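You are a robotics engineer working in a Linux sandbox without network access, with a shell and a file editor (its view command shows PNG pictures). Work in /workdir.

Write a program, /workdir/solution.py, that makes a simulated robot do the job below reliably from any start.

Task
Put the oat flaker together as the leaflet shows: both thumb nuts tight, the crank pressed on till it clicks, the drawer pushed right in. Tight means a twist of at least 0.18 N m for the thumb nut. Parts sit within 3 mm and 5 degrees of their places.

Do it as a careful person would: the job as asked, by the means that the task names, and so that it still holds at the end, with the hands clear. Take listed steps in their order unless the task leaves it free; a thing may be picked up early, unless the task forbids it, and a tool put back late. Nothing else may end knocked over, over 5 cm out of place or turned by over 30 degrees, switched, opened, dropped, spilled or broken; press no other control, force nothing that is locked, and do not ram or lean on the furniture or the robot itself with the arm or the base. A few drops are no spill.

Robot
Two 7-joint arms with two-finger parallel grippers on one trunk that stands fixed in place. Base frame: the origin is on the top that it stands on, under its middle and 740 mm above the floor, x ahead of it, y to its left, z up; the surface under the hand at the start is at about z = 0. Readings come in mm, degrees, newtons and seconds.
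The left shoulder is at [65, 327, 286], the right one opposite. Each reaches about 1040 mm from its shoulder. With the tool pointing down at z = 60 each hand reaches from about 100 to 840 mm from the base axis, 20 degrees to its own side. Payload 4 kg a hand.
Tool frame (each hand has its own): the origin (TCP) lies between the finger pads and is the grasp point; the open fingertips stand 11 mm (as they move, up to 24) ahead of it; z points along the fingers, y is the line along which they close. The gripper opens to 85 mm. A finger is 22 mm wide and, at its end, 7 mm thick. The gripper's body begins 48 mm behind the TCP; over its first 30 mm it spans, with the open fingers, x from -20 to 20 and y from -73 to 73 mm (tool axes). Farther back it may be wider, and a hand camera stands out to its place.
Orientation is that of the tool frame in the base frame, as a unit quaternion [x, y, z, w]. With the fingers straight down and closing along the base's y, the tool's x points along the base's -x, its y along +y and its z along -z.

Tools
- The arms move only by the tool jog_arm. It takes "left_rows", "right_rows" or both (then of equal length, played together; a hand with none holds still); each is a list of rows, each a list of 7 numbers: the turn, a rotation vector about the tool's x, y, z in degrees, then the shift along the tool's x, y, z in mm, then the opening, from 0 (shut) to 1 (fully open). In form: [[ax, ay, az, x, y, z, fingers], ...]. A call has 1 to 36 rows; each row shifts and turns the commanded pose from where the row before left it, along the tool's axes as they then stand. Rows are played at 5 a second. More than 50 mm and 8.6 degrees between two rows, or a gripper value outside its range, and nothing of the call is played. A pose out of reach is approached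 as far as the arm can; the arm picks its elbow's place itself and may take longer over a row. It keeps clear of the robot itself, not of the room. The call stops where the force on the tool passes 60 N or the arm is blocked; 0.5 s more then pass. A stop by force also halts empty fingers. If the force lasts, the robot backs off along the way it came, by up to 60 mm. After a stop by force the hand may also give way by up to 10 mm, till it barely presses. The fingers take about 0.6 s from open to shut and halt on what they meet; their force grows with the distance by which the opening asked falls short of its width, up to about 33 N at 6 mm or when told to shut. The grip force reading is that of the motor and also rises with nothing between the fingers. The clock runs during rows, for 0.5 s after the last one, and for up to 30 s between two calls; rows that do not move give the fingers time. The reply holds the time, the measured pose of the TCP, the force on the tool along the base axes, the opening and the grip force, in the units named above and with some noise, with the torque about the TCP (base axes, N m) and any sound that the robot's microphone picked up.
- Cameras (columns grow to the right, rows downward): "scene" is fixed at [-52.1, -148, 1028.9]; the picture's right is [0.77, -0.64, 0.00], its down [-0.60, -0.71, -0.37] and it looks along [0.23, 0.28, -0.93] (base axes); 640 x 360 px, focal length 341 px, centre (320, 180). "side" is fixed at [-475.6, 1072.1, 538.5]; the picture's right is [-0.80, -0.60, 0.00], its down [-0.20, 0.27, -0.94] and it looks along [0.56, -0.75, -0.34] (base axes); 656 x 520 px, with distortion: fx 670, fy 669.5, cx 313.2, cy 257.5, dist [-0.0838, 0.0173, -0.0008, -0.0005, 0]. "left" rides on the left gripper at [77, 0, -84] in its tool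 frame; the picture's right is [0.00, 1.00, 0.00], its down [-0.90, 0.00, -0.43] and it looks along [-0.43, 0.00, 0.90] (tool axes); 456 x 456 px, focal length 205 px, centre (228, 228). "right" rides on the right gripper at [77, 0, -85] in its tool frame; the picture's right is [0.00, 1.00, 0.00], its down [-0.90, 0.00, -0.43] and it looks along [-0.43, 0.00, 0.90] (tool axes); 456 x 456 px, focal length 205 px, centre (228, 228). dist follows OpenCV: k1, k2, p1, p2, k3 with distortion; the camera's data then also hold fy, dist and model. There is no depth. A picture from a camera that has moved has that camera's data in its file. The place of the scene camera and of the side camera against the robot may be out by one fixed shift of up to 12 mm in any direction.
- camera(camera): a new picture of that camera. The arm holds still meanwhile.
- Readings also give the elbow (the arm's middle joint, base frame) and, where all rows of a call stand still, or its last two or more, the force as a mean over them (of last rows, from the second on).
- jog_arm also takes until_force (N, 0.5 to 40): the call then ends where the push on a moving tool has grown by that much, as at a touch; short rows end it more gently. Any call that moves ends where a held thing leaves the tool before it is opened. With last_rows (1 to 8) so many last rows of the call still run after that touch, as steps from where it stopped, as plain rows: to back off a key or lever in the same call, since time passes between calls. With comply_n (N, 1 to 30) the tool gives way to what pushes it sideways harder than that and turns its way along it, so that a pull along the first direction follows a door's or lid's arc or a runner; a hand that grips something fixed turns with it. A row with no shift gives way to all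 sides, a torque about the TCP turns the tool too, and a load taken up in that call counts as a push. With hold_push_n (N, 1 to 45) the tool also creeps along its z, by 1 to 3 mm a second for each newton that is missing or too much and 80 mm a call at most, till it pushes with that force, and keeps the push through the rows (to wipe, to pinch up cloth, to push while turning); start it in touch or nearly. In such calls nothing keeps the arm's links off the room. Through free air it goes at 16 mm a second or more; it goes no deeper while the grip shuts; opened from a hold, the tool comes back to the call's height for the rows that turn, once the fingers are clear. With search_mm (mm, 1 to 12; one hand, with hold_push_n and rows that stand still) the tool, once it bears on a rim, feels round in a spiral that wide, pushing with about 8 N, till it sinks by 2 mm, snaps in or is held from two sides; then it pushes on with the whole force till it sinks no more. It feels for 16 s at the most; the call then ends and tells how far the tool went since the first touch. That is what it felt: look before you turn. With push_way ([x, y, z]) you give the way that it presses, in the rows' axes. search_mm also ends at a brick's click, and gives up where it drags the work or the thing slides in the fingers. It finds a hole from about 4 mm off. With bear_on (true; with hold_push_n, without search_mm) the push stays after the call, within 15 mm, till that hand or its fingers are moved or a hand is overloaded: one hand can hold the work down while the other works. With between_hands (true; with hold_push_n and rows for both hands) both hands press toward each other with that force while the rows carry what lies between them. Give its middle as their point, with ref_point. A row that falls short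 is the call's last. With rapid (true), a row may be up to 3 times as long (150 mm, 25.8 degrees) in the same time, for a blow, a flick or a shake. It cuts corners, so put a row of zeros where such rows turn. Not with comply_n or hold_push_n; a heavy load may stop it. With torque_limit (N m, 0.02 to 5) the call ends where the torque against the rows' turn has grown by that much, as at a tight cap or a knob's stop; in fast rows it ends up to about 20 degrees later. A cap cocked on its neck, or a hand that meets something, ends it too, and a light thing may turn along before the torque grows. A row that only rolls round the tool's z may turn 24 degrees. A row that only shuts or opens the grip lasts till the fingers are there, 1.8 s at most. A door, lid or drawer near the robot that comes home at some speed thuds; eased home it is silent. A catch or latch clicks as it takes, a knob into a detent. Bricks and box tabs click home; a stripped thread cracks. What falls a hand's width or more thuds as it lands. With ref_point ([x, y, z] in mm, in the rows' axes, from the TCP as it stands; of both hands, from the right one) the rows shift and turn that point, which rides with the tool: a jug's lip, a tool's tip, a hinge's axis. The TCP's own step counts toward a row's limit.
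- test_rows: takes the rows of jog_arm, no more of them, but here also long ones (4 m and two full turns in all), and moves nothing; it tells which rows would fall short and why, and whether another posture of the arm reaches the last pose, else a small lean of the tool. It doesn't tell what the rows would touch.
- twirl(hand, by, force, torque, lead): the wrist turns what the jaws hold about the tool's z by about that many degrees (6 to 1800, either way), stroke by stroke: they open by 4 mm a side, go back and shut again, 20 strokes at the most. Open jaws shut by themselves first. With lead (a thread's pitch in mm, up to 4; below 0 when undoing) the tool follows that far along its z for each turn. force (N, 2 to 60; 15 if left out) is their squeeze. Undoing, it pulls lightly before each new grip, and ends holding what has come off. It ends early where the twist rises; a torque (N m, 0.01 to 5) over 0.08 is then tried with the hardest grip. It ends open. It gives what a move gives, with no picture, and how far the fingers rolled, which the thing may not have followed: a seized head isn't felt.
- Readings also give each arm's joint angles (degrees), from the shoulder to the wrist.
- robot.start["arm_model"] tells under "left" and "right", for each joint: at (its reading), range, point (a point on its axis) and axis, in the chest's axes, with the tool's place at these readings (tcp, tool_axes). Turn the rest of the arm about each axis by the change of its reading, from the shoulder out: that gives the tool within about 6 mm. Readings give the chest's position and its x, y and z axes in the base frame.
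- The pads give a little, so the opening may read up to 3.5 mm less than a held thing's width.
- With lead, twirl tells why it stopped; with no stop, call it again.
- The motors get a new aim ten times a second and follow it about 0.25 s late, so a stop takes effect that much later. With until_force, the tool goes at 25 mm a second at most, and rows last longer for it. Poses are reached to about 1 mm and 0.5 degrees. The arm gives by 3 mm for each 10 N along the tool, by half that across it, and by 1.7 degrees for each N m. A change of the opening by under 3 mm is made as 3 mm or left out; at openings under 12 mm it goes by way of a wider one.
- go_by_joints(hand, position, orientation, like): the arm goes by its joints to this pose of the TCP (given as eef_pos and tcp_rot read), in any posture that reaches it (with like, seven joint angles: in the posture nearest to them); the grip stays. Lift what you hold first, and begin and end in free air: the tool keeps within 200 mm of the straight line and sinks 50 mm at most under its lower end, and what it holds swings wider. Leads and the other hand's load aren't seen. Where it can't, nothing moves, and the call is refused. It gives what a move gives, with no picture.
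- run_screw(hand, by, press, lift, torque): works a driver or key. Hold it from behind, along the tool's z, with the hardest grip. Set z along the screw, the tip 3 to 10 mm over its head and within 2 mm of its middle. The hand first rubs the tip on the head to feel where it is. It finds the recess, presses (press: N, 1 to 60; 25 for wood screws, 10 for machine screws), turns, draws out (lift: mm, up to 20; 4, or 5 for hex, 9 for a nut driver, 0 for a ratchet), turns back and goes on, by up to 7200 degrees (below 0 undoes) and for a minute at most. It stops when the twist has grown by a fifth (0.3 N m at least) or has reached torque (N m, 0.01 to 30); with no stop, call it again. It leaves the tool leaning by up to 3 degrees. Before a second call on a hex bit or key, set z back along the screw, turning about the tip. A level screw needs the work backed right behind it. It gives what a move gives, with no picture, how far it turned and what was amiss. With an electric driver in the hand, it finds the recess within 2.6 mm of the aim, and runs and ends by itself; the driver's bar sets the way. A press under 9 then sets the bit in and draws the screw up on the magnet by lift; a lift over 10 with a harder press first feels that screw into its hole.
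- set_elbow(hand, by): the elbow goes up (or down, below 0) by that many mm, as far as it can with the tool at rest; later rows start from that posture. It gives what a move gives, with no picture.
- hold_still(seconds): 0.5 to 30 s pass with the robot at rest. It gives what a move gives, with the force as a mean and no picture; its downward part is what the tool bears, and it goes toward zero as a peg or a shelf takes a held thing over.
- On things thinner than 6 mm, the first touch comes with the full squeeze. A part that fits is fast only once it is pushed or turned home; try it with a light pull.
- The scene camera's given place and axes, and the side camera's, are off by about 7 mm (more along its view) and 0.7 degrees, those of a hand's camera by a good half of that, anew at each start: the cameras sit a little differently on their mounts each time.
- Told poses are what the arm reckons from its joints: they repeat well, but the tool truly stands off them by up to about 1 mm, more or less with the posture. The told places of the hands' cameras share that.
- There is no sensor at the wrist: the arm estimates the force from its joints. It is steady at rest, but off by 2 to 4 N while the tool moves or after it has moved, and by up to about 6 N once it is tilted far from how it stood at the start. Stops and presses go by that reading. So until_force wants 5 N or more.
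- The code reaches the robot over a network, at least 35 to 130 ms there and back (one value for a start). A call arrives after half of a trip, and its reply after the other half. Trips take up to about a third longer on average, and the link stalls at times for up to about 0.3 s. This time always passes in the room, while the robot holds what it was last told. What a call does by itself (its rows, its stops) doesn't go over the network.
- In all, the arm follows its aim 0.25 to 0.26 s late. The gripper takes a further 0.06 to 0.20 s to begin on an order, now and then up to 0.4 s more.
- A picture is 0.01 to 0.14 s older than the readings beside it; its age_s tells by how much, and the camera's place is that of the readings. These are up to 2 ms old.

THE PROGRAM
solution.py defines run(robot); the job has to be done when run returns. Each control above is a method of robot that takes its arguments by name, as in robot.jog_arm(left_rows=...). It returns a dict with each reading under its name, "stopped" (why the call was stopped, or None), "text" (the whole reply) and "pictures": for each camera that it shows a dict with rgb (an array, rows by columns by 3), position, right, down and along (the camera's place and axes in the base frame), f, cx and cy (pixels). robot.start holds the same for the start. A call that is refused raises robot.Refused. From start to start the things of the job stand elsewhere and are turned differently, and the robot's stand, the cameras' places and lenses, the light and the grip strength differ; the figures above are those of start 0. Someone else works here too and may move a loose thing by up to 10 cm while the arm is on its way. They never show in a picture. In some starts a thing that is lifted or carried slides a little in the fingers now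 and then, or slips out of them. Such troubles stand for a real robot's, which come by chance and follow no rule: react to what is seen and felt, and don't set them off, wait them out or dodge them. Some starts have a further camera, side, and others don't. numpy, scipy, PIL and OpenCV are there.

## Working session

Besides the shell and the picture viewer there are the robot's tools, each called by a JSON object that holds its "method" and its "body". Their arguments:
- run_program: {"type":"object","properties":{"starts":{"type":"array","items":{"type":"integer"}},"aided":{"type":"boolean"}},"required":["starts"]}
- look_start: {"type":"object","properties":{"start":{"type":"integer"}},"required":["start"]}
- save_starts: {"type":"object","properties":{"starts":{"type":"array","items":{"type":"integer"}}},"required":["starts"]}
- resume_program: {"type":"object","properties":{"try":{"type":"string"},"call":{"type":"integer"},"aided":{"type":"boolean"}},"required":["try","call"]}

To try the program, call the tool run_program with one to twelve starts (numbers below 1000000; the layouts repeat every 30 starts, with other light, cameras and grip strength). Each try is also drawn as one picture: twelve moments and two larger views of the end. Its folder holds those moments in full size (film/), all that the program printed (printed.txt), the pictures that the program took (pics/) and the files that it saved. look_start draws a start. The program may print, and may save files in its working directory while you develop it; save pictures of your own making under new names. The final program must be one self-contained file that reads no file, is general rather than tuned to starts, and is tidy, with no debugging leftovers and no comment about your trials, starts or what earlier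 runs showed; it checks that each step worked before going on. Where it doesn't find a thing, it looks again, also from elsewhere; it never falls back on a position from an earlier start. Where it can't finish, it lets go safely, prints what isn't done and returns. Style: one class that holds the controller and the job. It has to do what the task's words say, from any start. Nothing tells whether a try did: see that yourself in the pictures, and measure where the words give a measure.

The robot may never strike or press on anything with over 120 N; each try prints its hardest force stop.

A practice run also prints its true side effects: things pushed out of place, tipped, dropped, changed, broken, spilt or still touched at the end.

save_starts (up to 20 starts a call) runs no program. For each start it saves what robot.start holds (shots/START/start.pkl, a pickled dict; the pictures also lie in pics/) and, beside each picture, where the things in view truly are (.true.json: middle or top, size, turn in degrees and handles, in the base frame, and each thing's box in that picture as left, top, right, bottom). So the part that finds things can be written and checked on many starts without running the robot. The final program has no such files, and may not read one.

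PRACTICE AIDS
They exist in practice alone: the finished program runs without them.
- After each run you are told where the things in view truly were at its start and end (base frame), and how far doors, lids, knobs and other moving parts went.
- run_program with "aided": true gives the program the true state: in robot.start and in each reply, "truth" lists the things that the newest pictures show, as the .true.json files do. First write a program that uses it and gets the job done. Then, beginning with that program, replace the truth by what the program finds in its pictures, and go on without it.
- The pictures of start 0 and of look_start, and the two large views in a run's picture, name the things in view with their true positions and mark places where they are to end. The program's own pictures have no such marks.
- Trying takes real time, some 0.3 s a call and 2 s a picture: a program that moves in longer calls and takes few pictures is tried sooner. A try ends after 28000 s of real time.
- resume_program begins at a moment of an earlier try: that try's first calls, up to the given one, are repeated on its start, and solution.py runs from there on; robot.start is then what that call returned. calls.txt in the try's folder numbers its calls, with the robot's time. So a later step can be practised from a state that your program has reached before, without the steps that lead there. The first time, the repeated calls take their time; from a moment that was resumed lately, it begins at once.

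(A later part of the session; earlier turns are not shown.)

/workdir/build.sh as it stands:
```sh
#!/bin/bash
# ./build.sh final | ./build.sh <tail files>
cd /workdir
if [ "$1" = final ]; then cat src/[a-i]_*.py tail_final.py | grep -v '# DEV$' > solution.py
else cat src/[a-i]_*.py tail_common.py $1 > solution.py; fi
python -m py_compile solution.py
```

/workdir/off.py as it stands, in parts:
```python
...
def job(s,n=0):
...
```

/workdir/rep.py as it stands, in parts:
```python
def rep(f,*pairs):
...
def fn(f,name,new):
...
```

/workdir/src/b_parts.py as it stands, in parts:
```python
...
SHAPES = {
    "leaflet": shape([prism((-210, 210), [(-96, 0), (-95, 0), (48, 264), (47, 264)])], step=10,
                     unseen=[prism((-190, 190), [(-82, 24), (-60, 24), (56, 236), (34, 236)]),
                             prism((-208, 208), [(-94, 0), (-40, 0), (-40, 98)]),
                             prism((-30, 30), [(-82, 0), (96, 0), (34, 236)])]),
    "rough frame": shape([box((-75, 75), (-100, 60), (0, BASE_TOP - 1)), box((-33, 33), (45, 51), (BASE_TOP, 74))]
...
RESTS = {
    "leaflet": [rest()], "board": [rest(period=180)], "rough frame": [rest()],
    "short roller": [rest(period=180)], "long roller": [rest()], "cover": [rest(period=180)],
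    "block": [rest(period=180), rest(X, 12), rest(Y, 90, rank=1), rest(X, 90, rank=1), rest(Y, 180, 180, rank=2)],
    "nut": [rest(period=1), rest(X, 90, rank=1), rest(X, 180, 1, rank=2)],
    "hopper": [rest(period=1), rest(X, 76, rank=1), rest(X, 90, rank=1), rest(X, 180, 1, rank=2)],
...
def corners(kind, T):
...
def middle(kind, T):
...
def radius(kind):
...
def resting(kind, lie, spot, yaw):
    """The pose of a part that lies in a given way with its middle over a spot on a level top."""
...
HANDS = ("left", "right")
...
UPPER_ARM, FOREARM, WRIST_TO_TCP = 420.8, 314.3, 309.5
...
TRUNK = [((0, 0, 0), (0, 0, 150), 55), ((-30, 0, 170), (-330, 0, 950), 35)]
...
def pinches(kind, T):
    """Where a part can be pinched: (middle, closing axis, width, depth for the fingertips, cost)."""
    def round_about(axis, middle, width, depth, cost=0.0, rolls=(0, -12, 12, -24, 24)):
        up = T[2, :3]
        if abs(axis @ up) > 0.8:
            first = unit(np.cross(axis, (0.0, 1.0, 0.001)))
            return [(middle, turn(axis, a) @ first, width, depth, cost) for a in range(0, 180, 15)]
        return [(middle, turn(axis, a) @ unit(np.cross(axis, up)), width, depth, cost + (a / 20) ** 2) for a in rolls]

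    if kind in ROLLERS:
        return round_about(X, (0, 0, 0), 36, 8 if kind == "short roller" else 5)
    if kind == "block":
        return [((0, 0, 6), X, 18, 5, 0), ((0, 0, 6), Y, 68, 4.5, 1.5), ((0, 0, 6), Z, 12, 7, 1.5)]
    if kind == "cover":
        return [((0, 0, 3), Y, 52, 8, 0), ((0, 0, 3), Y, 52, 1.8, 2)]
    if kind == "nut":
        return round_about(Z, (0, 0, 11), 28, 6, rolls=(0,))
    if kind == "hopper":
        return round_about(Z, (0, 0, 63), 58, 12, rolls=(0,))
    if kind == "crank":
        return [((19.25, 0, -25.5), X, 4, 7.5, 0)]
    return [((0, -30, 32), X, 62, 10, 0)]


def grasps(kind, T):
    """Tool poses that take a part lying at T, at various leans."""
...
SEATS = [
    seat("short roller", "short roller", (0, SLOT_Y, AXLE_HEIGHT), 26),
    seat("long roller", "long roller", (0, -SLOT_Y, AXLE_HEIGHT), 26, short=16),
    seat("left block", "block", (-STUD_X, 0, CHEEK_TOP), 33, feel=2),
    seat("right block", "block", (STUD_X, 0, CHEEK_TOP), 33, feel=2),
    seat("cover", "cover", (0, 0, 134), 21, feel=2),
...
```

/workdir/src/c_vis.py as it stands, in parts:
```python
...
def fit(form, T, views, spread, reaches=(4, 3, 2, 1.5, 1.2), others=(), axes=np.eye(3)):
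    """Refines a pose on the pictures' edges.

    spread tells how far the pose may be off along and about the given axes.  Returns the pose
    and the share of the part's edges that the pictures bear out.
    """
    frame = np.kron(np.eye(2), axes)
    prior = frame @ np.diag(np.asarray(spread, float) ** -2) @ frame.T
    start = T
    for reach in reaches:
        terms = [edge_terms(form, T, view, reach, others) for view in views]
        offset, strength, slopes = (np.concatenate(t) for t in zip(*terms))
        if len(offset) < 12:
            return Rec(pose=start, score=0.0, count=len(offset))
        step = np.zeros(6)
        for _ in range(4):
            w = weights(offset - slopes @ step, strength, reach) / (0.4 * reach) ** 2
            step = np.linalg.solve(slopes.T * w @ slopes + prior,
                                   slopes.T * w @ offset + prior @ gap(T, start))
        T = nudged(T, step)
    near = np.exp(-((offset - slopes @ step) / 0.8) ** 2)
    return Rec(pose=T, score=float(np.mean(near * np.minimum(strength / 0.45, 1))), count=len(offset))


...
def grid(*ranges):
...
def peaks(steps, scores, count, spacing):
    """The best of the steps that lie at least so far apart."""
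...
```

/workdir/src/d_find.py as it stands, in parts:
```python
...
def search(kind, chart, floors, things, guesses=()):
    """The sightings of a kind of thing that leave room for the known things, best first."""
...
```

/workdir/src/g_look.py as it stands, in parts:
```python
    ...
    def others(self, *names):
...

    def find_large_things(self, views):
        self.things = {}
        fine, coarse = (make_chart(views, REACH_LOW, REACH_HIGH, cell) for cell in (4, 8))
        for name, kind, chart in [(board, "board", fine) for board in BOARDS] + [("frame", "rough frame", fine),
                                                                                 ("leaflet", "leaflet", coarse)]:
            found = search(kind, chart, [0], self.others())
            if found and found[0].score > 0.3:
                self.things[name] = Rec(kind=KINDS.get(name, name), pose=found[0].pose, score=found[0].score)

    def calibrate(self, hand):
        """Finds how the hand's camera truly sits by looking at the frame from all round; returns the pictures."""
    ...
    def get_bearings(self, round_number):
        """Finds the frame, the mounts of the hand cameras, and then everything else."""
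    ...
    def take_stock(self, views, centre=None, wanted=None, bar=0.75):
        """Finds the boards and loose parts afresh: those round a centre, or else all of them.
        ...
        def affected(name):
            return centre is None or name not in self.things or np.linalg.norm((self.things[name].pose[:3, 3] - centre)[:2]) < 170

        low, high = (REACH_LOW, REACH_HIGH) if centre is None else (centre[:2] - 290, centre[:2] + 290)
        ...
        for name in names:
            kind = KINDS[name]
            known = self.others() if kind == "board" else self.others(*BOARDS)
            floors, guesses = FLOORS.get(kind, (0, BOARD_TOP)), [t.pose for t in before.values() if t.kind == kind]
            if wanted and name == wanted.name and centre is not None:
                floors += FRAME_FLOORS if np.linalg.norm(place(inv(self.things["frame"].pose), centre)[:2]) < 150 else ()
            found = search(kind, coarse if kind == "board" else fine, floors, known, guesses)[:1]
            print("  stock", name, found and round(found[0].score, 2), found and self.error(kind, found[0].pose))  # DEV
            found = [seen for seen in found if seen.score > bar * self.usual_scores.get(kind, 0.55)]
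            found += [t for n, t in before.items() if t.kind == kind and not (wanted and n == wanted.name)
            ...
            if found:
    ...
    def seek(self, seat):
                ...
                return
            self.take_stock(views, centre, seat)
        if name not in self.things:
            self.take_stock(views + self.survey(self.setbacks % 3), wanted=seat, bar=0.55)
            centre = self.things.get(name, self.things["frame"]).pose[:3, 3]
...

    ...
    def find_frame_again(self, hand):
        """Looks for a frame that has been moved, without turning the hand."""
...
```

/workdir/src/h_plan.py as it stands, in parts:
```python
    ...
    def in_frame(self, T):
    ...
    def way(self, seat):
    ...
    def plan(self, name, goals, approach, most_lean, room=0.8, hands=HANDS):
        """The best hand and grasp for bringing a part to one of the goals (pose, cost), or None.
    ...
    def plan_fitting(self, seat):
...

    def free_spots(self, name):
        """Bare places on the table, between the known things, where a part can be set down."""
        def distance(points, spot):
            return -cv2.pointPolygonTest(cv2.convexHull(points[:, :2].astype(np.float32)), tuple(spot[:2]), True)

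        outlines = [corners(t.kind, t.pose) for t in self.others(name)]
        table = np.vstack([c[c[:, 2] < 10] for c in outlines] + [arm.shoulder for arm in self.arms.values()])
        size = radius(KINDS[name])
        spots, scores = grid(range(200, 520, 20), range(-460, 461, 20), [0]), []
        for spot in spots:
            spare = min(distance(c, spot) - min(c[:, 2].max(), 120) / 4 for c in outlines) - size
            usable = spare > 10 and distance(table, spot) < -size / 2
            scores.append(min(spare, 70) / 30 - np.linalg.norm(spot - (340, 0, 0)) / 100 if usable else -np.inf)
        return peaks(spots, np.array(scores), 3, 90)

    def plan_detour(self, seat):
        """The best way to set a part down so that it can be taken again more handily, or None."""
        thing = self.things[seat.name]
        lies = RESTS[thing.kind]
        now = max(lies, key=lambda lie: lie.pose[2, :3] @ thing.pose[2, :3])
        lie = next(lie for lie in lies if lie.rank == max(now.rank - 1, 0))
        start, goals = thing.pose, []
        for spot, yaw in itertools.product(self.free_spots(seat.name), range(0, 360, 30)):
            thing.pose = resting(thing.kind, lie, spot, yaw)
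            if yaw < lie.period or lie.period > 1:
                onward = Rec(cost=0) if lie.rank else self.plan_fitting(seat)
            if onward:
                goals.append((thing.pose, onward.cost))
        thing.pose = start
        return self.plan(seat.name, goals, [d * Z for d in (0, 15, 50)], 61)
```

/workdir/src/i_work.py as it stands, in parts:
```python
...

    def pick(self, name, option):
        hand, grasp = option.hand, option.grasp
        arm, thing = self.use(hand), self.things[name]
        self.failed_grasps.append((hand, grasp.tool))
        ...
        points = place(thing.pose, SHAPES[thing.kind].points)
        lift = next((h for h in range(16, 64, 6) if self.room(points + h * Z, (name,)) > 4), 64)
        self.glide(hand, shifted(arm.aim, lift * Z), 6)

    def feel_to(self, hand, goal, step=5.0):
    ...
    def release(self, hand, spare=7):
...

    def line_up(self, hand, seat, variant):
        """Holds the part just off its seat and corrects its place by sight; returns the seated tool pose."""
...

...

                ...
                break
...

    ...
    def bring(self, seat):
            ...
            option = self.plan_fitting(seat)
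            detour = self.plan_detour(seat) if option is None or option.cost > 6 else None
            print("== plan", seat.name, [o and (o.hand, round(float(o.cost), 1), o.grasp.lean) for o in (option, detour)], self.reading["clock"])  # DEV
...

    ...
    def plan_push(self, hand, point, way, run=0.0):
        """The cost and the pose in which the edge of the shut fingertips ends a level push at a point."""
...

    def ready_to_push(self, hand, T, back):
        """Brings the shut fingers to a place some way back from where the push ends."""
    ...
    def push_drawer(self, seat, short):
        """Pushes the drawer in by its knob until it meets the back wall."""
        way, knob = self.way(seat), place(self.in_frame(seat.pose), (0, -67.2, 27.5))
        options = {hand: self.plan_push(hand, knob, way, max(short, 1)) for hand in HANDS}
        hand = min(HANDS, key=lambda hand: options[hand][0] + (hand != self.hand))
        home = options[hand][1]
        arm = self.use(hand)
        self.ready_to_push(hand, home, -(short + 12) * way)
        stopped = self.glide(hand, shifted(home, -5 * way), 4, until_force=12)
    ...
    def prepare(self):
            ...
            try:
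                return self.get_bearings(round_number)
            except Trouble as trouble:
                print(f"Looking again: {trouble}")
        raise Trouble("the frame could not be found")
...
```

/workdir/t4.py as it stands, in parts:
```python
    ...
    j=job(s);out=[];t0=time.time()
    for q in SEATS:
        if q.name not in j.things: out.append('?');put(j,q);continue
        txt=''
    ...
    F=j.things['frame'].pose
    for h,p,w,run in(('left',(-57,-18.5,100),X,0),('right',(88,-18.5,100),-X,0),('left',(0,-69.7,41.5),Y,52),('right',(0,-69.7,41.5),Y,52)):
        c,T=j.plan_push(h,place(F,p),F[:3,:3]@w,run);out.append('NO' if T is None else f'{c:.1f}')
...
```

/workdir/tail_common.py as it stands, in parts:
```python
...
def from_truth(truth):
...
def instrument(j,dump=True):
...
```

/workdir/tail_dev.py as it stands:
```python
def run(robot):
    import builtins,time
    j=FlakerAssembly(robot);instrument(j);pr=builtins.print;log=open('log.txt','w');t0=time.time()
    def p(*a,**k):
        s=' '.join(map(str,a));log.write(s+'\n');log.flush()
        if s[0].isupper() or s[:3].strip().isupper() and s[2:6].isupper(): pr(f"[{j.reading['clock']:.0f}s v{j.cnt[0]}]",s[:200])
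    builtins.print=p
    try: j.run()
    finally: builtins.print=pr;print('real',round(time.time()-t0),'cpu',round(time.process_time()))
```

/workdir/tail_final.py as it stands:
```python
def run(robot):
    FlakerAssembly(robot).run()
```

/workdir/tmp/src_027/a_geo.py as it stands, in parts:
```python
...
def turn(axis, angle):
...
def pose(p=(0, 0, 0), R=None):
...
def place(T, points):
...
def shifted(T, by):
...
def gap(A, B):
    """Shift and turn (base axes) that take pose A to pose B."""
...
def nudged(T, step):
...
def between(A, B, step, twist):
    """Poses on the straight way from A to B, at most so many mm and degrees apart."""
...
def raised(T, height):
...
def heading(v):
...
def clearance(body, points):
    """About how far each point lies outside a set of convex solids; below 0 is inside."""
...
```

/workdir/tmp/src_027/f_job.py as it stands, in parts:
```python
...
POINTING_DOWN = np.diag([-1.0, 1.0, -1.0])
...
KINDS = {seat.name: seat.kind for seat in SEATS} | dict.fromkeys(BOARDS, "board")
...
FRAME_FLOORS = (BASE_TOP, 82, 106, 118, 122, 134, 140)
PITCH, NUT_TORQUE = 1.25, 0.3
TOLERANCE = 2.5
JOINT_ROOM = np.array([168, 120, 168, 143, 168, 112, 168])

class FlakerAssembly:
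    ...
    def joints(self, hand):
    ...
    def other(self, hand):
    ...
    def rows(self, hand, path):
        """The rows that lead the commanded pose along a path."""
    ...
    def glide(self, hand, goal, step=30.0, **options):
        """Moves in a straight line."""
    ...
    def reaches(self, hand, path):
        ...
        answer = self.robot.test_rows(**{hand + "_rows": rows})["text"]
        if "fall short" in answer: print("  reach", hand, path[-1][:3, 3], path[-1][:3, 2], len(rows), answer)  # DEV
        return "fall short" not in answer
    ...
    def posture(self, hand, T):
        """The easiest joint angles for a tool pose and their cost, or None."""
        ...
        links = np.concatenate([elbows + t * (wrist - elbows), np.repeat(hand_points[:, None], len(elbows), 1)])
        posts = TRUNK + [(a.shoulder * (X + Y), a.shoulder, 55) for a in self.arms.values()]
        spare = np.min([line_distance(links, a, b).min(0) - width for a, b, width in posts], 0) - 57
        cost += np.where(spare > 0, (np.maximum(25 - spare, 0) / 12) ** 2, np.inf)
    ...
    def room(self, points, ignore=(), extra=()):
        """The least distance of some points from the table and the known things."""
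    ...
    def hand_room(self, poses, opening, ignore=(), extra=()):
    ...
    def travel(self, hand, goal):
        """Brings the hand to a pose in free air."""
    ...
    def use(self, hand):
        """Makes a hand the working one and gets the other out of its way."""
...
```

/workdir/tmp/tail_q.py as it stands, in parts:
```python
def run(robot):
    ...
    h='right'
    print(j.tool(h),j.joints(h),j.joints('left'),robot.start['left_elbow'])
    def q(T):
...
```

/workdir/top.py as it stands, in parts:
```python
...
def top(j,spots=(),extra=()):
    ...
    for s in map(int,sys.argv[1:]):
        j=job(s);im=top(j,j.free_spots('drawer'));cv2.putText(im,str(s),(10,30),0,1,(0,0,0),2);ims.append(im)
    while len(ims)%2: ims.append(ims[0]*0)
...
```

```bash
cd /workdir
python - <<'E'
from rep import *
rep('b','''    if kind == "crank":
        return [((19.25, 0, -25.5), X, 4, 7.5, 0)]
''','''    if kind == "crank":
        return [((19.25, 0, -25.5), X, 4, 7.5, 0)]
    if kind == "frame":
        return [((x, 0, 105), X, 24, 13, 0) for x in (-45, 45)]
''')
fn('h','free_spots','''
    def free_spots(self, name):
        """Bare places on the table, between the known things, where a part can be set down."""
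        def distance(points, spot):
            return -cv2.pointPolygonTest(cv2.convexHull(points[:, :2].astype(np.float32)), tuple(spot[:2]), True)

        outlines = [corners(t.kind, t.pose) for t in self.others(name)]
        places = np.array([t.pose[:2, 3] for t in self.others()] + [arm.shoulder[:2] for arm in self.arms.values()])
        spots, scores = grid(range(200, 520, 20), range(-460, 461, 20), [0]), []
        for spot in spots:
            spare = min(distance(c, spot) - min(c[:, 2].max(), 120) / 4 for c in outlines) - radius(KINDS[name])
            usable = spare > 10 and (places.min(0) < spot[:2]).all() and (spot[:2] < places.max(0) - 20).all()
            scores.append(min(spare, 70) / 30 - np.linalg.norm(spot - (340, 0, 0)) / 100 if usable else -np.inf)
        return peaks(spots, np.array(scores), 3, 90)
''')
fn('h','plan_detour','''
    def plan_detour(self, seat):
        """The best way to set a part down so that it can be taken again more handily, or None."""
        thing = self.things[seat.name]
        start, lies, spots = thing.pose, RESTS[thing.kind], self.free_spots(seat.name)
        now = max(lies, key=lambda lie: lie.pose[2, :3] @ start[2, :3])
        for lie in [next(lie for lie in lies if lie.rank == max(now.rank - 1, 0))] + [now] * (now.rank > 0):
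            goals = []
            for spot, yaw in itertools.product(spots, range(0, 360, 30)):
                thing.pose = resting(thing.kind, lie, spot, yaw)
                if yaw < lie.period or lie.period > 1:
                    onward = Rec(cost=0) if lie.rank else self.plan_fitting(seat)
                if onward:
                    goals.append((thing.pose, onward.cost))
            thing.pose = start
            option = self.plan(seat.name, goals, [d * Z for d in (0, 15, 50)], 61)
            if option:
                return option
        return None

    def drawer_effort(self):
        """How awkward it is to put the drawer in and push it home where the frame stands."""
        seat = SEATS[-1]
        efforts = [np.inf]
        for grasp in grasps(seat.kind, self.in_frame(seat.pose)):
            tools = [shifted(grasp.tool, -d * self.way(seat)) for d in (seat.short, seat.depth + 20)]
            if abs(grasp.lean) <= 10 and self.hand_room(tools, grasp.width + 5) > seat.room:
                plans = [[self.posture(hand, T) for T in tools] for hand in HANDS]
                efforts += [max(plan.cost for plan in both) for both in plans if all(both)]
        return max(min(efforts), self.plan_drawer_push(seat.short)[0]) if len(efforts) > 1 else np.inf

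    def plan_frame_shift(self):
        """The smallest move of the frame that gets the drawer's way clear of the robot; None if none is needed or possible."""
        things, start = self.things, self.things["frame"].pose
        steps = grid(range(-60, 61, 20), range(-60, 61, 20), [0], [0], [0], range(-24, 25, 12))
        parts = [seat.name for seat in SEATS]
        for step in sorted(steps, key=lambda step: np.linalg.norm(step * (1, 1, 1, 1, 1, 1.5))):
            goal = nudged(start, step)
            passed = np.array([place(T, SHAPES["rough frame"].points + 25 * Z * (SHAPES["rough frame"].points[:, 2:] < 0))
                               for T in between(start, goal, 20, 10)])
            self.things = {name: things[name] for name in things.keys() & {"leaflet"}} | {"frame": Rec(kind="frame", pose=goal)}
            handy = self.drawer_effort() < 5
            self.things = things
            if handy and not step.any():
                return None
            if handy:
                option = self.plan("frame", [(goal, 0)], [0 * Z, 12 * Z], 21)
                if option:
                    return option
        return None
''')
E
grep -n "def plan_push" -B2 -A14 src/i_work.py | head -5
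```

```text
163-        raise Trouble(f"the {seat.name} does not get tight")
164-
165:    def plan_push(self, hand, point, way, run=0.0):
166-        """The cost and the pose in which the edge of the shut fingertips ends a level push at a point."""
167-        aside = np.cross(Z, way)
```

```bash
cd /workdir && python - <<'E'
from rep import *
fn('h','plan_frame_shift','''
    def plan_frame_shift(self):
        """The least move of the frame that gets the drawer's way clear of the robot; None if none is needed or possible."""
        def spare(T, thing):
            return clearance(SHAPES[thing.kind].body, place(inv(thing.pose) @ T, SHAPES["rough frame"].points)).min()

        things, start = self.things, self.things["frame"].pose
        steps = grid(range(-60, 61, 20), range(-60, 61, 20), [0], [0], [0], range(-27, 28, 9))
        for step in sorted(steps, key=lambda step: np.linalg.norm(step * (1, 1, 1, 1, 1, 1.2))):
            goal = nudged(start, step)
            if any(spare(goal, t) < min(spare(start, t) - 1, 45 if radius(t.kind) < 100 else 12) for t in self.others("frame")):
                continue
            self.things = {name: things[name] for name in things if name == "leaflet"} | {"frame": Rec(kind="frame", pose=goal)}
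            handy = self.drawer_effort() < (3 if step.any() else 5)
            self.things = things
            option = self.plan("frame", [(goal, 0)], [0 * Z, 12 * Z], 21) if handy and step.any() else None
            if option or handy and not step.any():
                return option
        return None
''')
rep('i','''    def ready_to_push(self''','''    def plan_drawer_push(self, short):
        """The cost, the hand and the last pose for pushing the drawer home by its knob."""
        knob = place(self.in_frame(SEATS[-1].pose), (0, -67.2, 27.5))
        options = {hand: self.plan_push(hand, knob, self.way(SEATS[-1]), max(short, 1)) for hand in HANDS}
        hand = min(HANDS, key=lambda hand: options[hand][0] + 0.5 * (hand != self.hand))
        return options[hand][0], hand, options[hand][1]

    def ready_to_push(self''',
'''        way, knob = self.way(seat), place(self.in_frame(seat.pose), (0, -67.2, 27.5))
        options = {hand: self.plan_push(hand, knob, way, max(short, 1)) for hand in HANDS}
        hand = min(HANDS, key=lambda hand: options[hand][0] + (hand != self.hand))
        home = options[hand][1]
        arm = self.use(hand)
''','''        _, hand, home = self.plan_drawer_push(short)
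        arm, way = self.use(hand), self.way(seat)
''')
E
cat > t12.py <<'E'
from off import *
for s in map(int,sys.argv[1:]):
    j=job(s);t0=time.time();th=j.things
    j.things={n:th[n] for n in th if n in('frame','leaflet')};e=j.drawer_effort();j.things=th
    o=j.plan_frame_shift()
    print(s,th['frame'].pose[:2,3].round(),round(heading(th['frame'].pose[:3,0])),'%.1f'%e,o and (o.hand,round(o.cost,1),o.grasp.lean,gap(th['frame'].pose,o.goal)[[0,1,5]]),'%.0fs'%(time.time()-t0),flush=True)
E
python t12.py $(seq 0 29)
```

```text
0 [325. 165.] -93 0.3 None 0s
1 [283.  26.] -101 1.3 None 0s
2 [340. 110.] -102 0.2 None 0s
3 [320.  99.] -78 1.4 None 0s
4 [327.  75.] -96 0.6 None 0s
5 [351.  54.] -106 0.2 None 0s
6 [326. 120.] -101 0.2 None 0s
7 [336.  52.] -87 1.5 None 0s
8 [346.  71.] -81 1.1 None 0s
9 [325.  94.] -102 0.2 None 0s
10 [318.  71.] -102 0.3 None 0s
11 [280. 185.] -84 0.5 None 0s
12 [363.  87.] -101 0.3 None 0s
13 [334. 114.] -82 0.8 None 1s
14 [306.  78.] -109 0.2 None 0s
15 [375. 119.] -95 0.3 None 0s
16 [324.  97.] -94 0.4 None 1s
17 [375.  69.] -87 0.6 None 1s
18 [335.  43.] -97 0.8 None 0s
19 [318.  50.] -92 1.2 None 0s
20 [266. 290.] -73 inf ('left', np.float64(0.4), -10, array([0., 0., 9.])) 0s
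21 [284. 195.] -75 0.8 None 1s
22 [279.  87.] -72 3.9 None 0s
23 [272.  56.] -98 0.9 None 0s
24 [388. 108.] -100 0.3 None 0s
25 [325. 205.] -79 0.4 None 0s
26 [333. 157.] -102 1.2 None 0s
27 [247. 253.] -110 inf None 1s
28 [331.  61.] -103 0.2 None 0s
29 [324. 131.] -95 0.3 None 0s
```

```bash
cd /workdir && python - <<'E'
from rep import *
fn('h','drawer_effort','''
    def drawer_effort(self, T):
        """How awkward it would be to put the drawer in and push it home with the frame at T."""
        things, seat, efforts = self.things, SEATS[-1], [np.inf]
        self.things = {s.name: Rec(kind=s.kind, pose=T @ s.pose) for s in SEATS[:-1]} | {"frame": Rec(kind="frame", pose=T)}
        for grasp in grasps(seat.kind, T @ seat.pose):
            tools = [shifted(grasp.tool, -d * self.way(seat)) for d in (seat.short, seat.depth + 20)]
            if abs(grasp.lean) <= 10 and self.hand_room(tools, grasp.width + 5) > seat.room:
                plans = [[self.posture(hand, tool) for tool in tools] for hand in HANDS]
                efforts += [max(plan.cost for plan in both) for both in plans if all(both)]
        effort = max(min(efforts), self.plan_drawer_push(seat.short)[0]) if len(efforts) > 1 else np.inf
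        self.things = things
        return effort
''')
fn('h','plan_frame_shift','''
    def plan_frame_shift(self):
        """The least move of the frame that gets the drawer's way clear of the robot, or None."""
        def spare(T, thing):
            return clearance(SHAPES[thing.kind].body, place(inv(thing.pose) @ T, SHAPES["rough frame"].points)).min()

        start = self.things["frame"].pose
        steps = grid(range(-75, 76, 15), range(-75, 76, 15), [0], [0], [0], range(-27, 28, 9))
        for step in sorted(steps, key=lambda step: np.linalg.norm(step * (1, 1, 1, 1, 1, 1.2))):
            goal = nudged(start, step)
            crowds = any(spare(goal, t) < min(spare(start, t) - 1, 35 if radius(t.kind) < 100 else 12) for t in self.others("frame"))
            option = not crowds and self.drawer_effort(goal) < 3.5 and self.plan("frame", [(goal, 0)], [0 * Z, 12 * Z], 21)
            if option:
                return option
        return None
''')
E
cat > t12.py <<'E'
from off import *
for s in map(int,sys.argv[1:]):
    j=job(s);t0=time.time();th=j.things
    e=j.drawer_effort(th['frame'].pose)
    o=j.plan_frame_shift() if e>5 else None
    if e>1.5: print(s,th['frame'].pose[:2,3].round(),round(heading(th['frame'].pose[:3,0])),'%.1f'%e,o and (o.hand,round(o.cost,1),o.grasp.lean,gap(th['frame'].pose,o.goal)[[0,1,5]]),'%.0fs'%(time.time()-t0),flush=True)
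E
python t12.py $(seq 0 29)
```

```text
1 [283.  26.] -101 4.1 None 0s
7 [336.  52.] -87 1.5 None 0s
20 [266. 290.] -73 inf ('left', np.float64(0.4), -10, array([0., 0., 9.])) 0s
22 [279.  87.] -72 inf ('left', np.float64(0.1), 0, array([15.,  0., -9.])) 1s
23 [272.  56.] -98 3.0 None 0s
27 [247. 253.] -110 inf None 2s
```

```bash
cd /workdir && cat > t13.py <<'E'
from off import *
j=job(27);start=j.things['frame'].pose
def spare(T, thing): return clearance(SHAPES[thing.kind].body, place(inv(thing.pose) @ T, SHAPES["rough frame"].points)).min()
for st in [(0,0,0),(15,-30,27),(30,-30,27),(30,-45,27),(30,-45,18),(45,-45,18),(45,-30,27),(15,-45,27),(30,-60,18),(30,-15,36),(30,0,45)]:
    g=nudged(start,np.array([st[0],st[1],0,0,0,st[2]],float))
    o=j.plan("frame", [(g, 0)], [0 * Z, 12 * Z], 21)
    print(st,{n:round(float(spare(g,t))) for n,t in j.things.items() if n!='frame' and spare(g,t)<50},round(j.drawer_effort(g),1),o and o.hand)
E
python t13.py
```

```text
(0, 0, 0) {'left block': 44, 'right block': 38, 'leaflet': 47, 'roller board': 36} inf left
(15, -30, 27) {'left block': 20, 'leaflet': 43} 0.6 left
(30, -30, 27) {'left block': 19, 'leaflet': 30} 0.5 left
(30, -45, 27) {'left block': 7, 'leaflet': 29} 0.4 left
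(30, -45, 18) {'left block': 13, 'leaflet': 37} 2.6 left
(45, -45, 18) {'left block': 14, 'leaflet': 23} 1.6 left
(45, -30, 27) {'left block': 17, 'leaflet': 16} 0.4 left
(15, -45, 27) {'left block': 8, 'leaflet': 43} 0.4 left
(30, -60, 18) {'left block': 5, 'leaflet': 36} 0.6 left
(30, -15, 36) {'left block': 23, 'right block': 42, 'leaflet': 22} 0.4 left
(30, 0, 45) {'left block': 24, 'right block': 24, 'leaflet': 16, 'roller board': 33} 0.6 left
```

```bash
cd /workdir && python - <<'E'
from rep import *
rep('h','''min(spare(start, t) - 1, 35 if radius(t.kind) < 100 else 12)''','''min(spare(start, t) - 1, 15)''','self.drawer_effort(goal) < 3.5','self.drawer_effort(goal) < 2.5')
rep('i','''    def pick(self, name, option):
''','''    def pick(self, name, option):
        """Takes hold of a thing, after a close look at it, and lifts it clear."""
''',
'''        lift = next((h for h in range(16, 64, 6) if self.room(points + h * Z, (name,)) > 4), 64)
        self.glide(hand, shifted(arm.aim, lift * Z), 6)
''','''        lift = next((h for h in range(16, 64, 6) if self.room(points + h * Z, (name,)) > 4), 64)
        self.glide(hand, shifted(arm.aim, (FRAME_LIFT if name == "frame" else lift) * Z), 6)
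''',
'''    def line_up(self''','''    def make_room(self):
        """Eases the empty frame aside if it stands too close to the robot for its drawer to go in."""
        option = self.drawer_effort(self.things["frame"].pose) > 4.5 and self.plan_frame_shift()
        if not option:
            return
        hand, arm = option.hand, self.arms[option.hand]
        try:
            self.pick("frame", option)
            tool = option.goal @ inv(arm.held.grip)
            self.glide(hand, shifted(tool, FRAME_LIFT * Z), 3)
            self.glide(hand, raised(arm.aim, tool[2, 3]), 2)
            self.release(hand, 16)
        except Trouble as trouble:
            print(f"Setback with the frame: {trouble}")
        self.find_frame_again(hand)
        self.calibrate(hand)

    def line_up(self''',
'''                return self.get_bearings(round_number)
''','''                self.get_bearings(round_number)
                return self.make_room()
''')
rep('f','PITCH, NUT_TORQUE = 1.25, 0.3\n','PITCH, NUT_TORQUE = 1.25, 0.3\nFRAME_LIFT = 12\n')
s=open('t4.py').read()
s=s.replace("    for q in SEATS:\n","    if j.drawer_effort(j.things['frame'].pose)>4.5:\n        o=j.plan_frame_shift();out.append('SHIFT %s'%(o and gap(j.things['frame'].pose,o.goal)[[0,1,5]]))\n        if o: j.things['frame'].pose=o.goal\n    for q in SEATS:\n",1).replace("('right',(88,-18.5,100),-X,0),","")
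open('t4.py','w').write(s)
E
export OMP_NUM_THREADS=1 OPENBLAS_NUM_THREADS=1; python t4.py 13 20 & python t4.py 22 27; wait
```

```text
22 SHIFT [15.  0. -9.] drawer:[l3.9/10@465,-149]r0.3/0 1.7 4.4 1.7 7s
13 right block:[l2.5/-10@420,-100][r0.0/0@420,-100][r0.0/0@420,-100][r0.0/0@420,-100]NONE drawer:[l3.2/0@489,-125]r0.3/0 1.0 1.6 0.8 13s
27 SHIFT [  0. -30.  27.] long roller:l5.4/-20 1.2 3.5 0.8 6s
20 SHIFT [0. 0. 9.] 1.3 3.4 1.2 5s
```

```bash
cd /workdir && python - <<'E'
from rep import *
rep('h','''                    goals.append((thing.pose, onward.cost))
''','''                    goals += [(shifted(thing.pose, fall * Z), onward.cost + fall / 2) for fall in (0, 4, 9)[:1 + 2 * (lie.rank < now.rank)]]
''')
E
export OMP_NUM_THREADS=1 OPENBLAS_NUM_THREADS=1; python t4.py 13 1
```

```text
13 right block:[l2.5/-10@420,-100][r12.8/-36@501,-158][r8.6/-36@500,-160]r0.2/0 drawer:[l3.2/0@489,-125]r0.3/0 1.0 1.6 0.8 12s
1 cover:l10.0/-45 drawer:[r6.0/-36@369,-185]r0.3/0 0.9 NO 1.3 9s
```

```bash
cd /workdir && python - <<'E'
from rep import *
rep('i','''        for _ in range(4):
            option = self.plan_fitting(seat)''','''        for _ in range(5):
            option = self.plan_fitting(seat)''')
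E
grep -l "way down" runs/*/log.txt; grep -h "  reach" runs/02[5-9]*/log.txt | cut -c1-330 | sort | uniq | head -30
```

```text
runs/025_start23/log.txt
```

```bash
cd /workdir && grep -n "way down" -B3 -A1 runs/025_start23/log.txt | cut -c1-200 | head -20; cat > t13.py <<'E'
from off import *
for s in range(30):
    j=job(s,4);q=SEATS[4]
    if 'cover' not in j.things: continue
    o=j.plan_fitting(q);T=j.things['cover'].pose
    if o is None or o.cost>2: print(s,T[:2,3].round(),round(heading(T[:3,0])),o and (o.hand,round(o.cost,1),o.grasp.lean,o.grasp.tool[:3,0].round(2),o.grasp.tool[:3,2].round(2),j.posture(o.hand,o.grasp.tool).joints.round()))
E
python t13.py
```

```text
53-  frame [-0.24  0.14  0.09  0.05  0.05 -0.03] 0.71 420
54-  seat right block [-0.84 -0.1  -0.2 ] 0.89 138 [v52] err [-0.8  0.6  0.3] tilt 0.2/0
55-== plan cover [('right', 4.6, 0), None] 380.5
56:Setback with the cover: the way down is out of reach
57-  stock one board 0.78 [v55] err [ -0.9  -0.7 -17.3] tilt 0.4/0
58-  stock cover 0.76 [v55] err [-0.2  0.7  1.1] tilt 0.6/0
59-== plan cover [('right', 4.8, -20), None] 414.3
60:Setback with the cover: the way down is out of reach
61-  stock one board 0.79 [v58] err [ -0.6  -0.9 -17.2] tilt 0.3/0
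62-  stock cover 0.75 [v58] err [0.  0.6 1.3] tilt 0.9/0
63-== plan cover [('right', 6.7, 20), ('right', 10.5, 0)] 465.2
64:Setback with the cover: the way down is out of reach
65-  stock one board 0.82 [v61] err [ -1.1  -0.9 -16.8] tilt 0.6/0
66-  stock cover 0.77 [v61] err [-0.1  0.7  1.2] tilt 0.9/0
67-== plan cover [('right', 7.0, 0), ('right', 10.7, 0)] 505.3
68:Setback with the cover: the way down is out of reach
69-  stock one board 0.8 [v64] err [ -1.3  -0.5 -17.4] tilt 0.5/0
0 [163. 418.] -83 ('left', np.float64(5.1), -30, array([-0.11,  0.86, -0.5 ]), array([ 0.06, -0.5 , -0.87]), array([-71.,  38.,   0., 142., -25.,  31.,  -1.]))
1 [170. 331.] -96 ('left', np.float64(10.0), -45, array([ 0.07,  0.7 , -0.71]), array([-0.07, -0.7 , -0.71]), array([-59.,  49.,   0., 141., -30.,  36.,   7.]))
2 [227. 389.] -87 ('left', np.float64(4.5), -30, array([-0.05,  0.86, -0.5 ]), array([ 0.03, -0.5 , -0.87]), array([-54.,  38.,   0., 140., -36.,  32.,  -3.]))
3 [218. 372.] -90 ('right', np.float64(4.0), 10, array([-0.  ,  0.98,  0.17]), array([-0.  ,  0.17, -0.98]), array([76., 64., -0., 51., -3., 56., 15.]))
4 [266. 356.] -93 ('right', np.float64(3.9), 10, array([0.05, 0.98, 0.17]), array([ 0.01,  0.17, -0.98]), array([72., 63., -0., 52., -3., 55., 16.]))
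5 [250. 367.] -96 ('left', np.float64(3.9), -30, array([ 0.09,  0.86, -0.5 ]), array([-0.05, -0.5 , -0.87]), array([-44.,  38.,   0., 137., -36.,  34.,  -6.]))
6 [242. 379.] -85 ('right', np.float64(4.7), 10, array([-0.09,  0.98,  0.17]), array([-0.02,  0.17, -0.98]), array([74., 66., -0., 45., -4., 59., 23.]))
7 [227. 315.] -84 ('right', np.float64(3.1), 0, array([-0.1 ,  0.99,  0.  ]), array([ 0.,  0., -1.]), array([75., 64., -0., 50., -0., 66., 21.]))
8 [242. 372.] -91 ('right', np.float64(4.2), 10, array([0.02, 0.98, 0.17]), array([ 0.  ,  0.17, -0.98]), array([74., 65., -0., 48., -3., 57., 16.]))
9 [240. 391.] -94 ('left', np.float64(3.6), -30, array([ 0.06,  0.86, -0.5 ]), array([-0.03, -0.5 , -0.87]), array([-49.,  38.,   0., 136., -31.,  35.,  -6.]))
10 [261. 353.] -94 ('right', np.float64(3.8), 10, array([0.07, 0.98, 0.17]), array([ 0.01,  0.17, -0.98]), array([73., 63.,  0., 53., -3., 54., 15.]))
11 [209. 463.] -92 ('left', np.float64(2.3), -20, array([ 0.03,  0.94, -0.34]), array([-0.01, -0.34, -0.94]), array([-58.,  34.,   0., 136., -21.,  29., -10.]))
12 [296. 383.] -93 ('left', np.float64(2.1), -20, array([ 0.05,  0.94, -0.34]), array([-0.02, -0.34, -0.94]), array([-44.,  34., -13., 136., -22.,  24., -34.]))
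13 [242. 370.] -92 ('right', np.float64(4.1), 10, array([0.03, 0.98, 0.17]), array([ 0.01,  0.17, -0.98]), array([74., 65., -0., 49., -3., 57., 15.]))
14 [254. 350.] -93 ('right', np.float64(3.7), 10, array([0.05, 0.98, 0.17]), array([ 0.01,  0.17, -0.98]), array([73., 62., -0., 55., -3., 53., 16.]))
15 [257. 384.] -93 ('left', np.float64(3.4), -20, array([ 0.05,  0.94, -0.34]), array([-0.02, -0.34, -0.94]), array([-49.,  33., -14., 141., -23.,  21., -28.]))
16 [264. 349.] -90 ('right', np.float64(3.7), 10, array([-0.  ,  0.98,  0.17]), array([-0.  ,  0.17, -0.98]), array([72., 63., -0., 54., -4., 54., 20.]))
17 [277. 336.] -91 ('right', np.float64(3.5), 10, array([0.02, 0.98, 0.17]), array([ 0.  ,  0.17, -0.98]), array([70., 61., -0., 57., -4., 52., 21.]))
18 [288. 320.] -97 ('left', np.float64(3.4), -20, array([ 0.11,  0.93, -0.34]), array([-0.04, -0.34, -0.94]), array([-33.,  33., -14., 141., -34.,  19., -29.]))
19 [231. 302.] -87 ('right', np.float64(2.8), 0, array([-0.05,  1.  ,  0.  ]), array([ 0.,  0., -1.]), array([75., 62., -0., 54., -0., 64., 18.]))
21 [174. 452.] -83 ('left', np.float64(3.7), -30, array([-0.11,  0.86, -0.5 ]), array([ 0.06, -0.5 , -0.87]), array([-71.,  38.,   0., 135., -21.,  36.,  -5.]))
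22 [198. 343.] -89 ('right', np.float64(3.6), 10, array([-0.02,  0.98,  0.17]), array([-0.  ,  0.17, -0.98]), array([77., 59., -0., 62., -3., 50., 16.]))
23 [183. 314.] -85 ('right', np.float64(4.2), 0, array([-0.09,  1.  ,  0.  ]), array([ 0.,  0., -1.]), array([79., 62., -0., 54., -0., 64., 16.]))
24 [284. 372.] -94 ('left', np.float64(2.5), -20, array([ 0.07,  0.94, -0.34]), array([-0.02, -0.34, -0.94]), array([-43.,  34., -13., 138., -24.,  22., -31.]))
25 [190. 446.] -89 ('left', np.float64(3.5), -30, array([-0.02,  0.87, -0.5 ]), array([ 0.01, -0.5 , -0.87]), array([-65.,  38.,   0., 134., -21.,  37.,  -6.]))
26 [229. 428.] -87 ('left', np.float64(3.1), -20, array([-0.05,  0.94, -0.34]), array([ 0.02, -0.34, -0.94]), array([-52.,  33.,   0., 140., -32.,  25., -10.]))
27 [139. 545.] -97 ('left', np.float64(2.7), -20, array([ 0.11,  0.93, -0.34]), array([-0.04, -0.34, -0.94]), array([-74.,  36.,   0., 127.,  -5.,  37.,  -4.]))
28 [271. 341.] -95 ('right', np.float64(3.6), 10, array([0.09, 0.98, 0.17]), array([ 0.02,  0.17, -0.98]), array([71., 62., -0., 56., -3., 53., 15.]))
29 [232. 399.] -90 ('left', np.float64(3.8), -30, array([-0.  ,  0.87, -0.5 ]), array([ 0.  , -0.5 , -0.87]), array([-53.,  38.,   0., 137., -32.,  34.,  -5.]))
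```

```bash
cd /workdir && cat > tmp/tail_reach.py <<'E'
def run(robot):
    j=FlakerAssembly(robot);instrument(j);j.things=from_truth(robot.start['truth'])
    j.use('right');b=j.arms['left'].shoulder*(1,1,0);print('base',b,j.joints('left'),j.reading['left_elbow'])
    R=turn(Z,-85)@POINTING_DOWN
    j.travel('right',pose((300,200,330),R))
    def ok(T):
        t=robot.test_rows(right_rows=j.rows('right',between(j.arms['right'].aim,T,150,40)))['text'];return 'fall short' not in t,t
    said=set()
    for az in (-40,-8,20):
        for z in (25,110,200,330):
            lo,hi=70,190;u=turn(Z,az)@X;why=''
            for k in range(5):
                m=(lo+hi)/2;g,t=ok(pose(b+m*u+z*Z,R))
                if g: hi=m
                else: lo=m;why=t
            mine=next((d for d in range(70,200,2) if j.posture('right',pose(b+d*u+z*Z,R))),None)
            print(az,z,round(hi),'mine',mine,why[:260].replace('\n',' ') if len(said)<3 else '');said.add((az,z))
E
./build.sh tmp/tail_reach.py
```

```text
(no output)
```

{"method": "run_program", "body": {"starts": [23], "aided": true}}

```text
start 23: the program ran to its end; ended at 21 s after 64 calls; force stops 0; side effects: none; picture: runs/031_start23/film.png
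truly, at the start (base frame, mm): oat flaker frame middle [252.0, 59.0, 78.0], turned -98.0 degrees; short roller middle [303.0, 334.0, 28.0], turned 5.0 degrees; long roller middle [245.0, 315.0, 28.0], turned 5.0 degrees; bearing block middle [207.0, 203.0, 23.0], turned -85.0 degrees; bearing block middle [382.0, 39.0, 15.0], turned -170.0 degrees; roller cover middle [183.0, 314.0, 21.0], turned -85.0 degrees; oat hopper middle [508.0, -162.0, 39.0], turned -158.0 degrees; oat drawer middle [230.0, -404.0, 31.0], turned -175.0 degrees; thumb nut middle [216.0, -295.0, 17.0], turned -85.0 degrees; thumb nut middle [275.0, -290.0, 17.0], turned -85.0 degrees; flaker crank middle [331.0, -399.0, 19.0], turned -91.0 degrees; oat flaker leaflet middle [538.0, 221.0, 133.0], turned -87.0 degrees; hopper board middle [282.0, -365.0, 9.0], turned -85.0 degrees; roller board middle [248.0, 285.0, 16.0], turned -85.0 degrees
truly, at the end (base frame, mm): oat flaker frame middle [252.0, 59.0, 78.0], turned -98.0 degrees; short roller middle [303.0, 334.0, 28.0], turned 5.0 degrees; long roller middle [245.0, 315.0, 28.0], turned 5.0 degrees; bearing block middle [207.0, 203.0, 23.0], turned -85.0 degrees; bearing block middle [382.0, 39.0, 15.0], turned -170.0 degrees; roller cover middle [183.0, 314.0, 21.0], turned -85.0 degrees; oat hopper middle [508.0, -162.0, 39.0], turned -158.0 degrees; oat drawer middle [230.0, -404.0, 31.0], turned -175.0 degrees; thumb nut middle [216.0, -295.0, 17.0], turned -85.0 degrees; thumb nut middle [275.0, -290.0, 17.0], turned -85.0 degrees; flaker crank middle [331.0, -399.0, 19.0], turned -91.0 degrees; arepa press lid middle [453.0, 849.0, 330.0], turned to 110.0 degrees (shut 0.0, open 110.0); oat flaker leaflet middle [538.0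, 221.0, 133.0], turned -87.0 degrees; roller board middle [248.0, 285.0, 16.0], turned -85.0 degrees; arepa press middle [284.0, 835.0, 180.0], turned -85.0 degrees; dish cloth middle [46.0, 786.0, 162.0], its own corners [[-36.0, 849.0, 161.0], [-35.0, 846.0, 163.0], [115.0, 858.0, 162.0], [114.0, 859.0, 161.0]], 52% lying open
truly, parts that move: arepa press lid turns from 0 (shut) to 110 (open) degrees: 110 at the start, 110 to 110 on the way, 110 at the end
base [ 60. 330.   0.] [-26.9   1.8  23.   87.7  -0.8  90.4 120. ] [71.0, 341.8, 706.0]
-40 25 134 mine 142 right hand would fall short: row 3 (row 3: the arm would meet the robot's body; short by 9.0 mm and 0.0 degrees; no clear posture reaches the last pose from here; it does with the tool turned by [-1.0, 15.0, 0.0] degrees about the base axes)
-40 110 138 mine 142 right hand would fall short: row 2 (row 2: the arm would meet the other arm; short by 10.0 mm and 0.0 degrees; no clear posture reaches the last pose from here; it does with the tool turned by [-1.0, 15.0, 0.0] degrees about the base axes)
-40 200 111 mine 142 right hand would fall short: row 2 (row 2: the arm would meet the other arm; short by 10.0 mm and 0.0 degrees; no clear posture reaches the last pose from here; it does with the tool turned by [-1.0, 15.0, 0.0] degrees about the base axes)
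-40 330 126 mine 70 
-8 25 134 mine 114 
-8 110 134 mine 114 
-8 200 134 mine 112 
-8 330 190 mine None 
20 25 138 mine 114 
20 110 190 mine 114 
20 200 190 mine None 
20 330 190 mine None
```

```bash
cd /workdir && python - <<'E'
from rep import *
rep('f','''        posts = TRUNK + [(a.shoulder * (X + Y), a.shoulder, 55) for a in self.arms.values()]
''','''        idle = self.arms[self.other(hand)].shoulder
        posts = TRUNK + [(a.shoulder * (X + Y), a.shoulder, 55) for a in self.arms.values()] + [(idle, idle + UPPER_ARM * Z, 82)]
''')
E
export OMP_NUM_THREADS=1 OPENBLAS_NUM_THREADS=1; python t4.py $(seq 0 14) > tmp/o1 & python t4.py $(seq 15 29) > tmp/o2; wait; cat tmp/o1 tmp/o2
```

```text
0 cover:l5.1/-30 0.4 3.5 0.6 4s
1 cover:l10.0/-45 drawer:[r6.0/-36@369,-185]r0.3/0 0.9 NO 1.8 11s
2 drawer:[l3.6/10@505,-129]r0.3/0 0.2 2.8 0.4 7s
3 drawer:[l3.8/10@505,-109]r0.2/0 1.5 2.2 1.4 7s
4 drawer:[l4.0/10@405,-129]r0.2/0 0.8 4.3 0.6 7s
5 drawer:[l3.8/10@505,-149]r0.2/0 0.3 1.8 0.2 7s
6 cover:r4.7/10 0.2 3.1 0.5 4s
7 drawer:[r2.1/-20@469,-145]r0.2/0 1.0 1.5 1.1 6s
8 1.0 1.1 0.9 4s
9 drawer:r5.9/-36 0.3 2.4 0.2 4s
10 drawer:[l3.9/10@505,-169]r0.3/0 0.4 3.6 0.3 7s
11 1.2 2.8 0.5 4s
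12 drawer:r4.8/-30 0.3 2.0 0.3 4s
13 right block:[l2.5/-10@420,-100][r12.8/-36@501,-158][r8.6/-36@500,-160]r0.2/0 drawer:[l3.9/10@485,-129]r0.2/0 1.0 1.6 0.8 13s
14 drawer:[l4.7/10@400,-130]r0.2/0 0.2 2.9 0.4 7s
15 drawer:r5.0/-30 0.3 2.0 0.3 4s
16 drawer:[l3.9/10@465,-129]r0.2/0 0.8 3.2 0.4 7s
17 drawer:[l4.1/10@505,-189]r0.3/0 0.9 1.4 0.6 7s
18 drawer:[r6.8/-36@489,-205]r0.3/0 0.7 3.1 0.8 6s
19 drawer:[r2.9/-20@409,-165]r0.2/0 0.9 3.6 1.2 7s
20 SHIFT [ 0.  0. 18.] 2.7 2.3 0.6 6s
21 2.1 2.4 0.8 4s
22 SHIFT [15.  0. -9.] cover:r4.8/-20 drawer:[l6.5/-30@505,-249]r0.4/0 1.7 4.4 1.7 7s
23 cover:r4.6/-20 drawer:[r4.1/-30@389,-145]r0.3/0 0.9 NO 1.9 7s
24 drawer:[l3.5/10@405,-129]r0.2/0 0.2 2.3 0.3 7s
25 0.8 2.4 0.4 4s
26 drawer:[l2.8/0@509,-45]r0.2/0 0.2 4.3 1.2 7s
27 SHIFT [ 30. -30.  27.] drawer:[l2.3/10@405,-49]r0.2/0 0.8 4.3 0.7 10s
28 drawer:[r4.4/-30@409,-145]r0.2/0 0.3 2.6 0.2 7s
29 drawer:r4.7/-30 0.6 2.3 0.3 4s
```

```bash
cd /workdir && python - <<'E'
from rep import *
rep('g','''    def find_large_things(self''','''    def doubts(self, thing):
        """How often a hand has gone in vain for the part that is due, at this thing's place."""
        centre = middle(thing.kind, thing.pose)
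        return sum(np.linalg.norm(T[:3, 3] - centre) < radius(thing.kind) + 15 for _, T in self.failed_grasps)

    def find_large_things(self''',
'''            found = search(kind, coarse if kind == "board" else fine, floors, known, guesses)[:1]
''','''            found = search(kind, coarse if kind == "board" else fine, floors, known, guesses)
            found = sorted(found, key=lambda seen: 0.05 * is_wanted * min(self.doubts(seen), 2) - seen.score)[:1]
''',
'''            kind = KINDS[name]
            known =''','''            kind, is_wanted = KINDS[name], bool(wanted) and name == wanted.name
            known =''',
'''            if wanted and name == wanted.name and centre is not None:''','''            if is_wanted and centre is not None:''',
'''            self.take_stock(views, centre, seat)
        if name not in self.things:
''','''            self.take_stock(views, centre, seat)
        if name not in self.things or self.doubts(self.things[name]) > 1 and self.things[name].score < 0.5:
''')
E
./build.sh tail_dev.py
```

```text
(no output)
```

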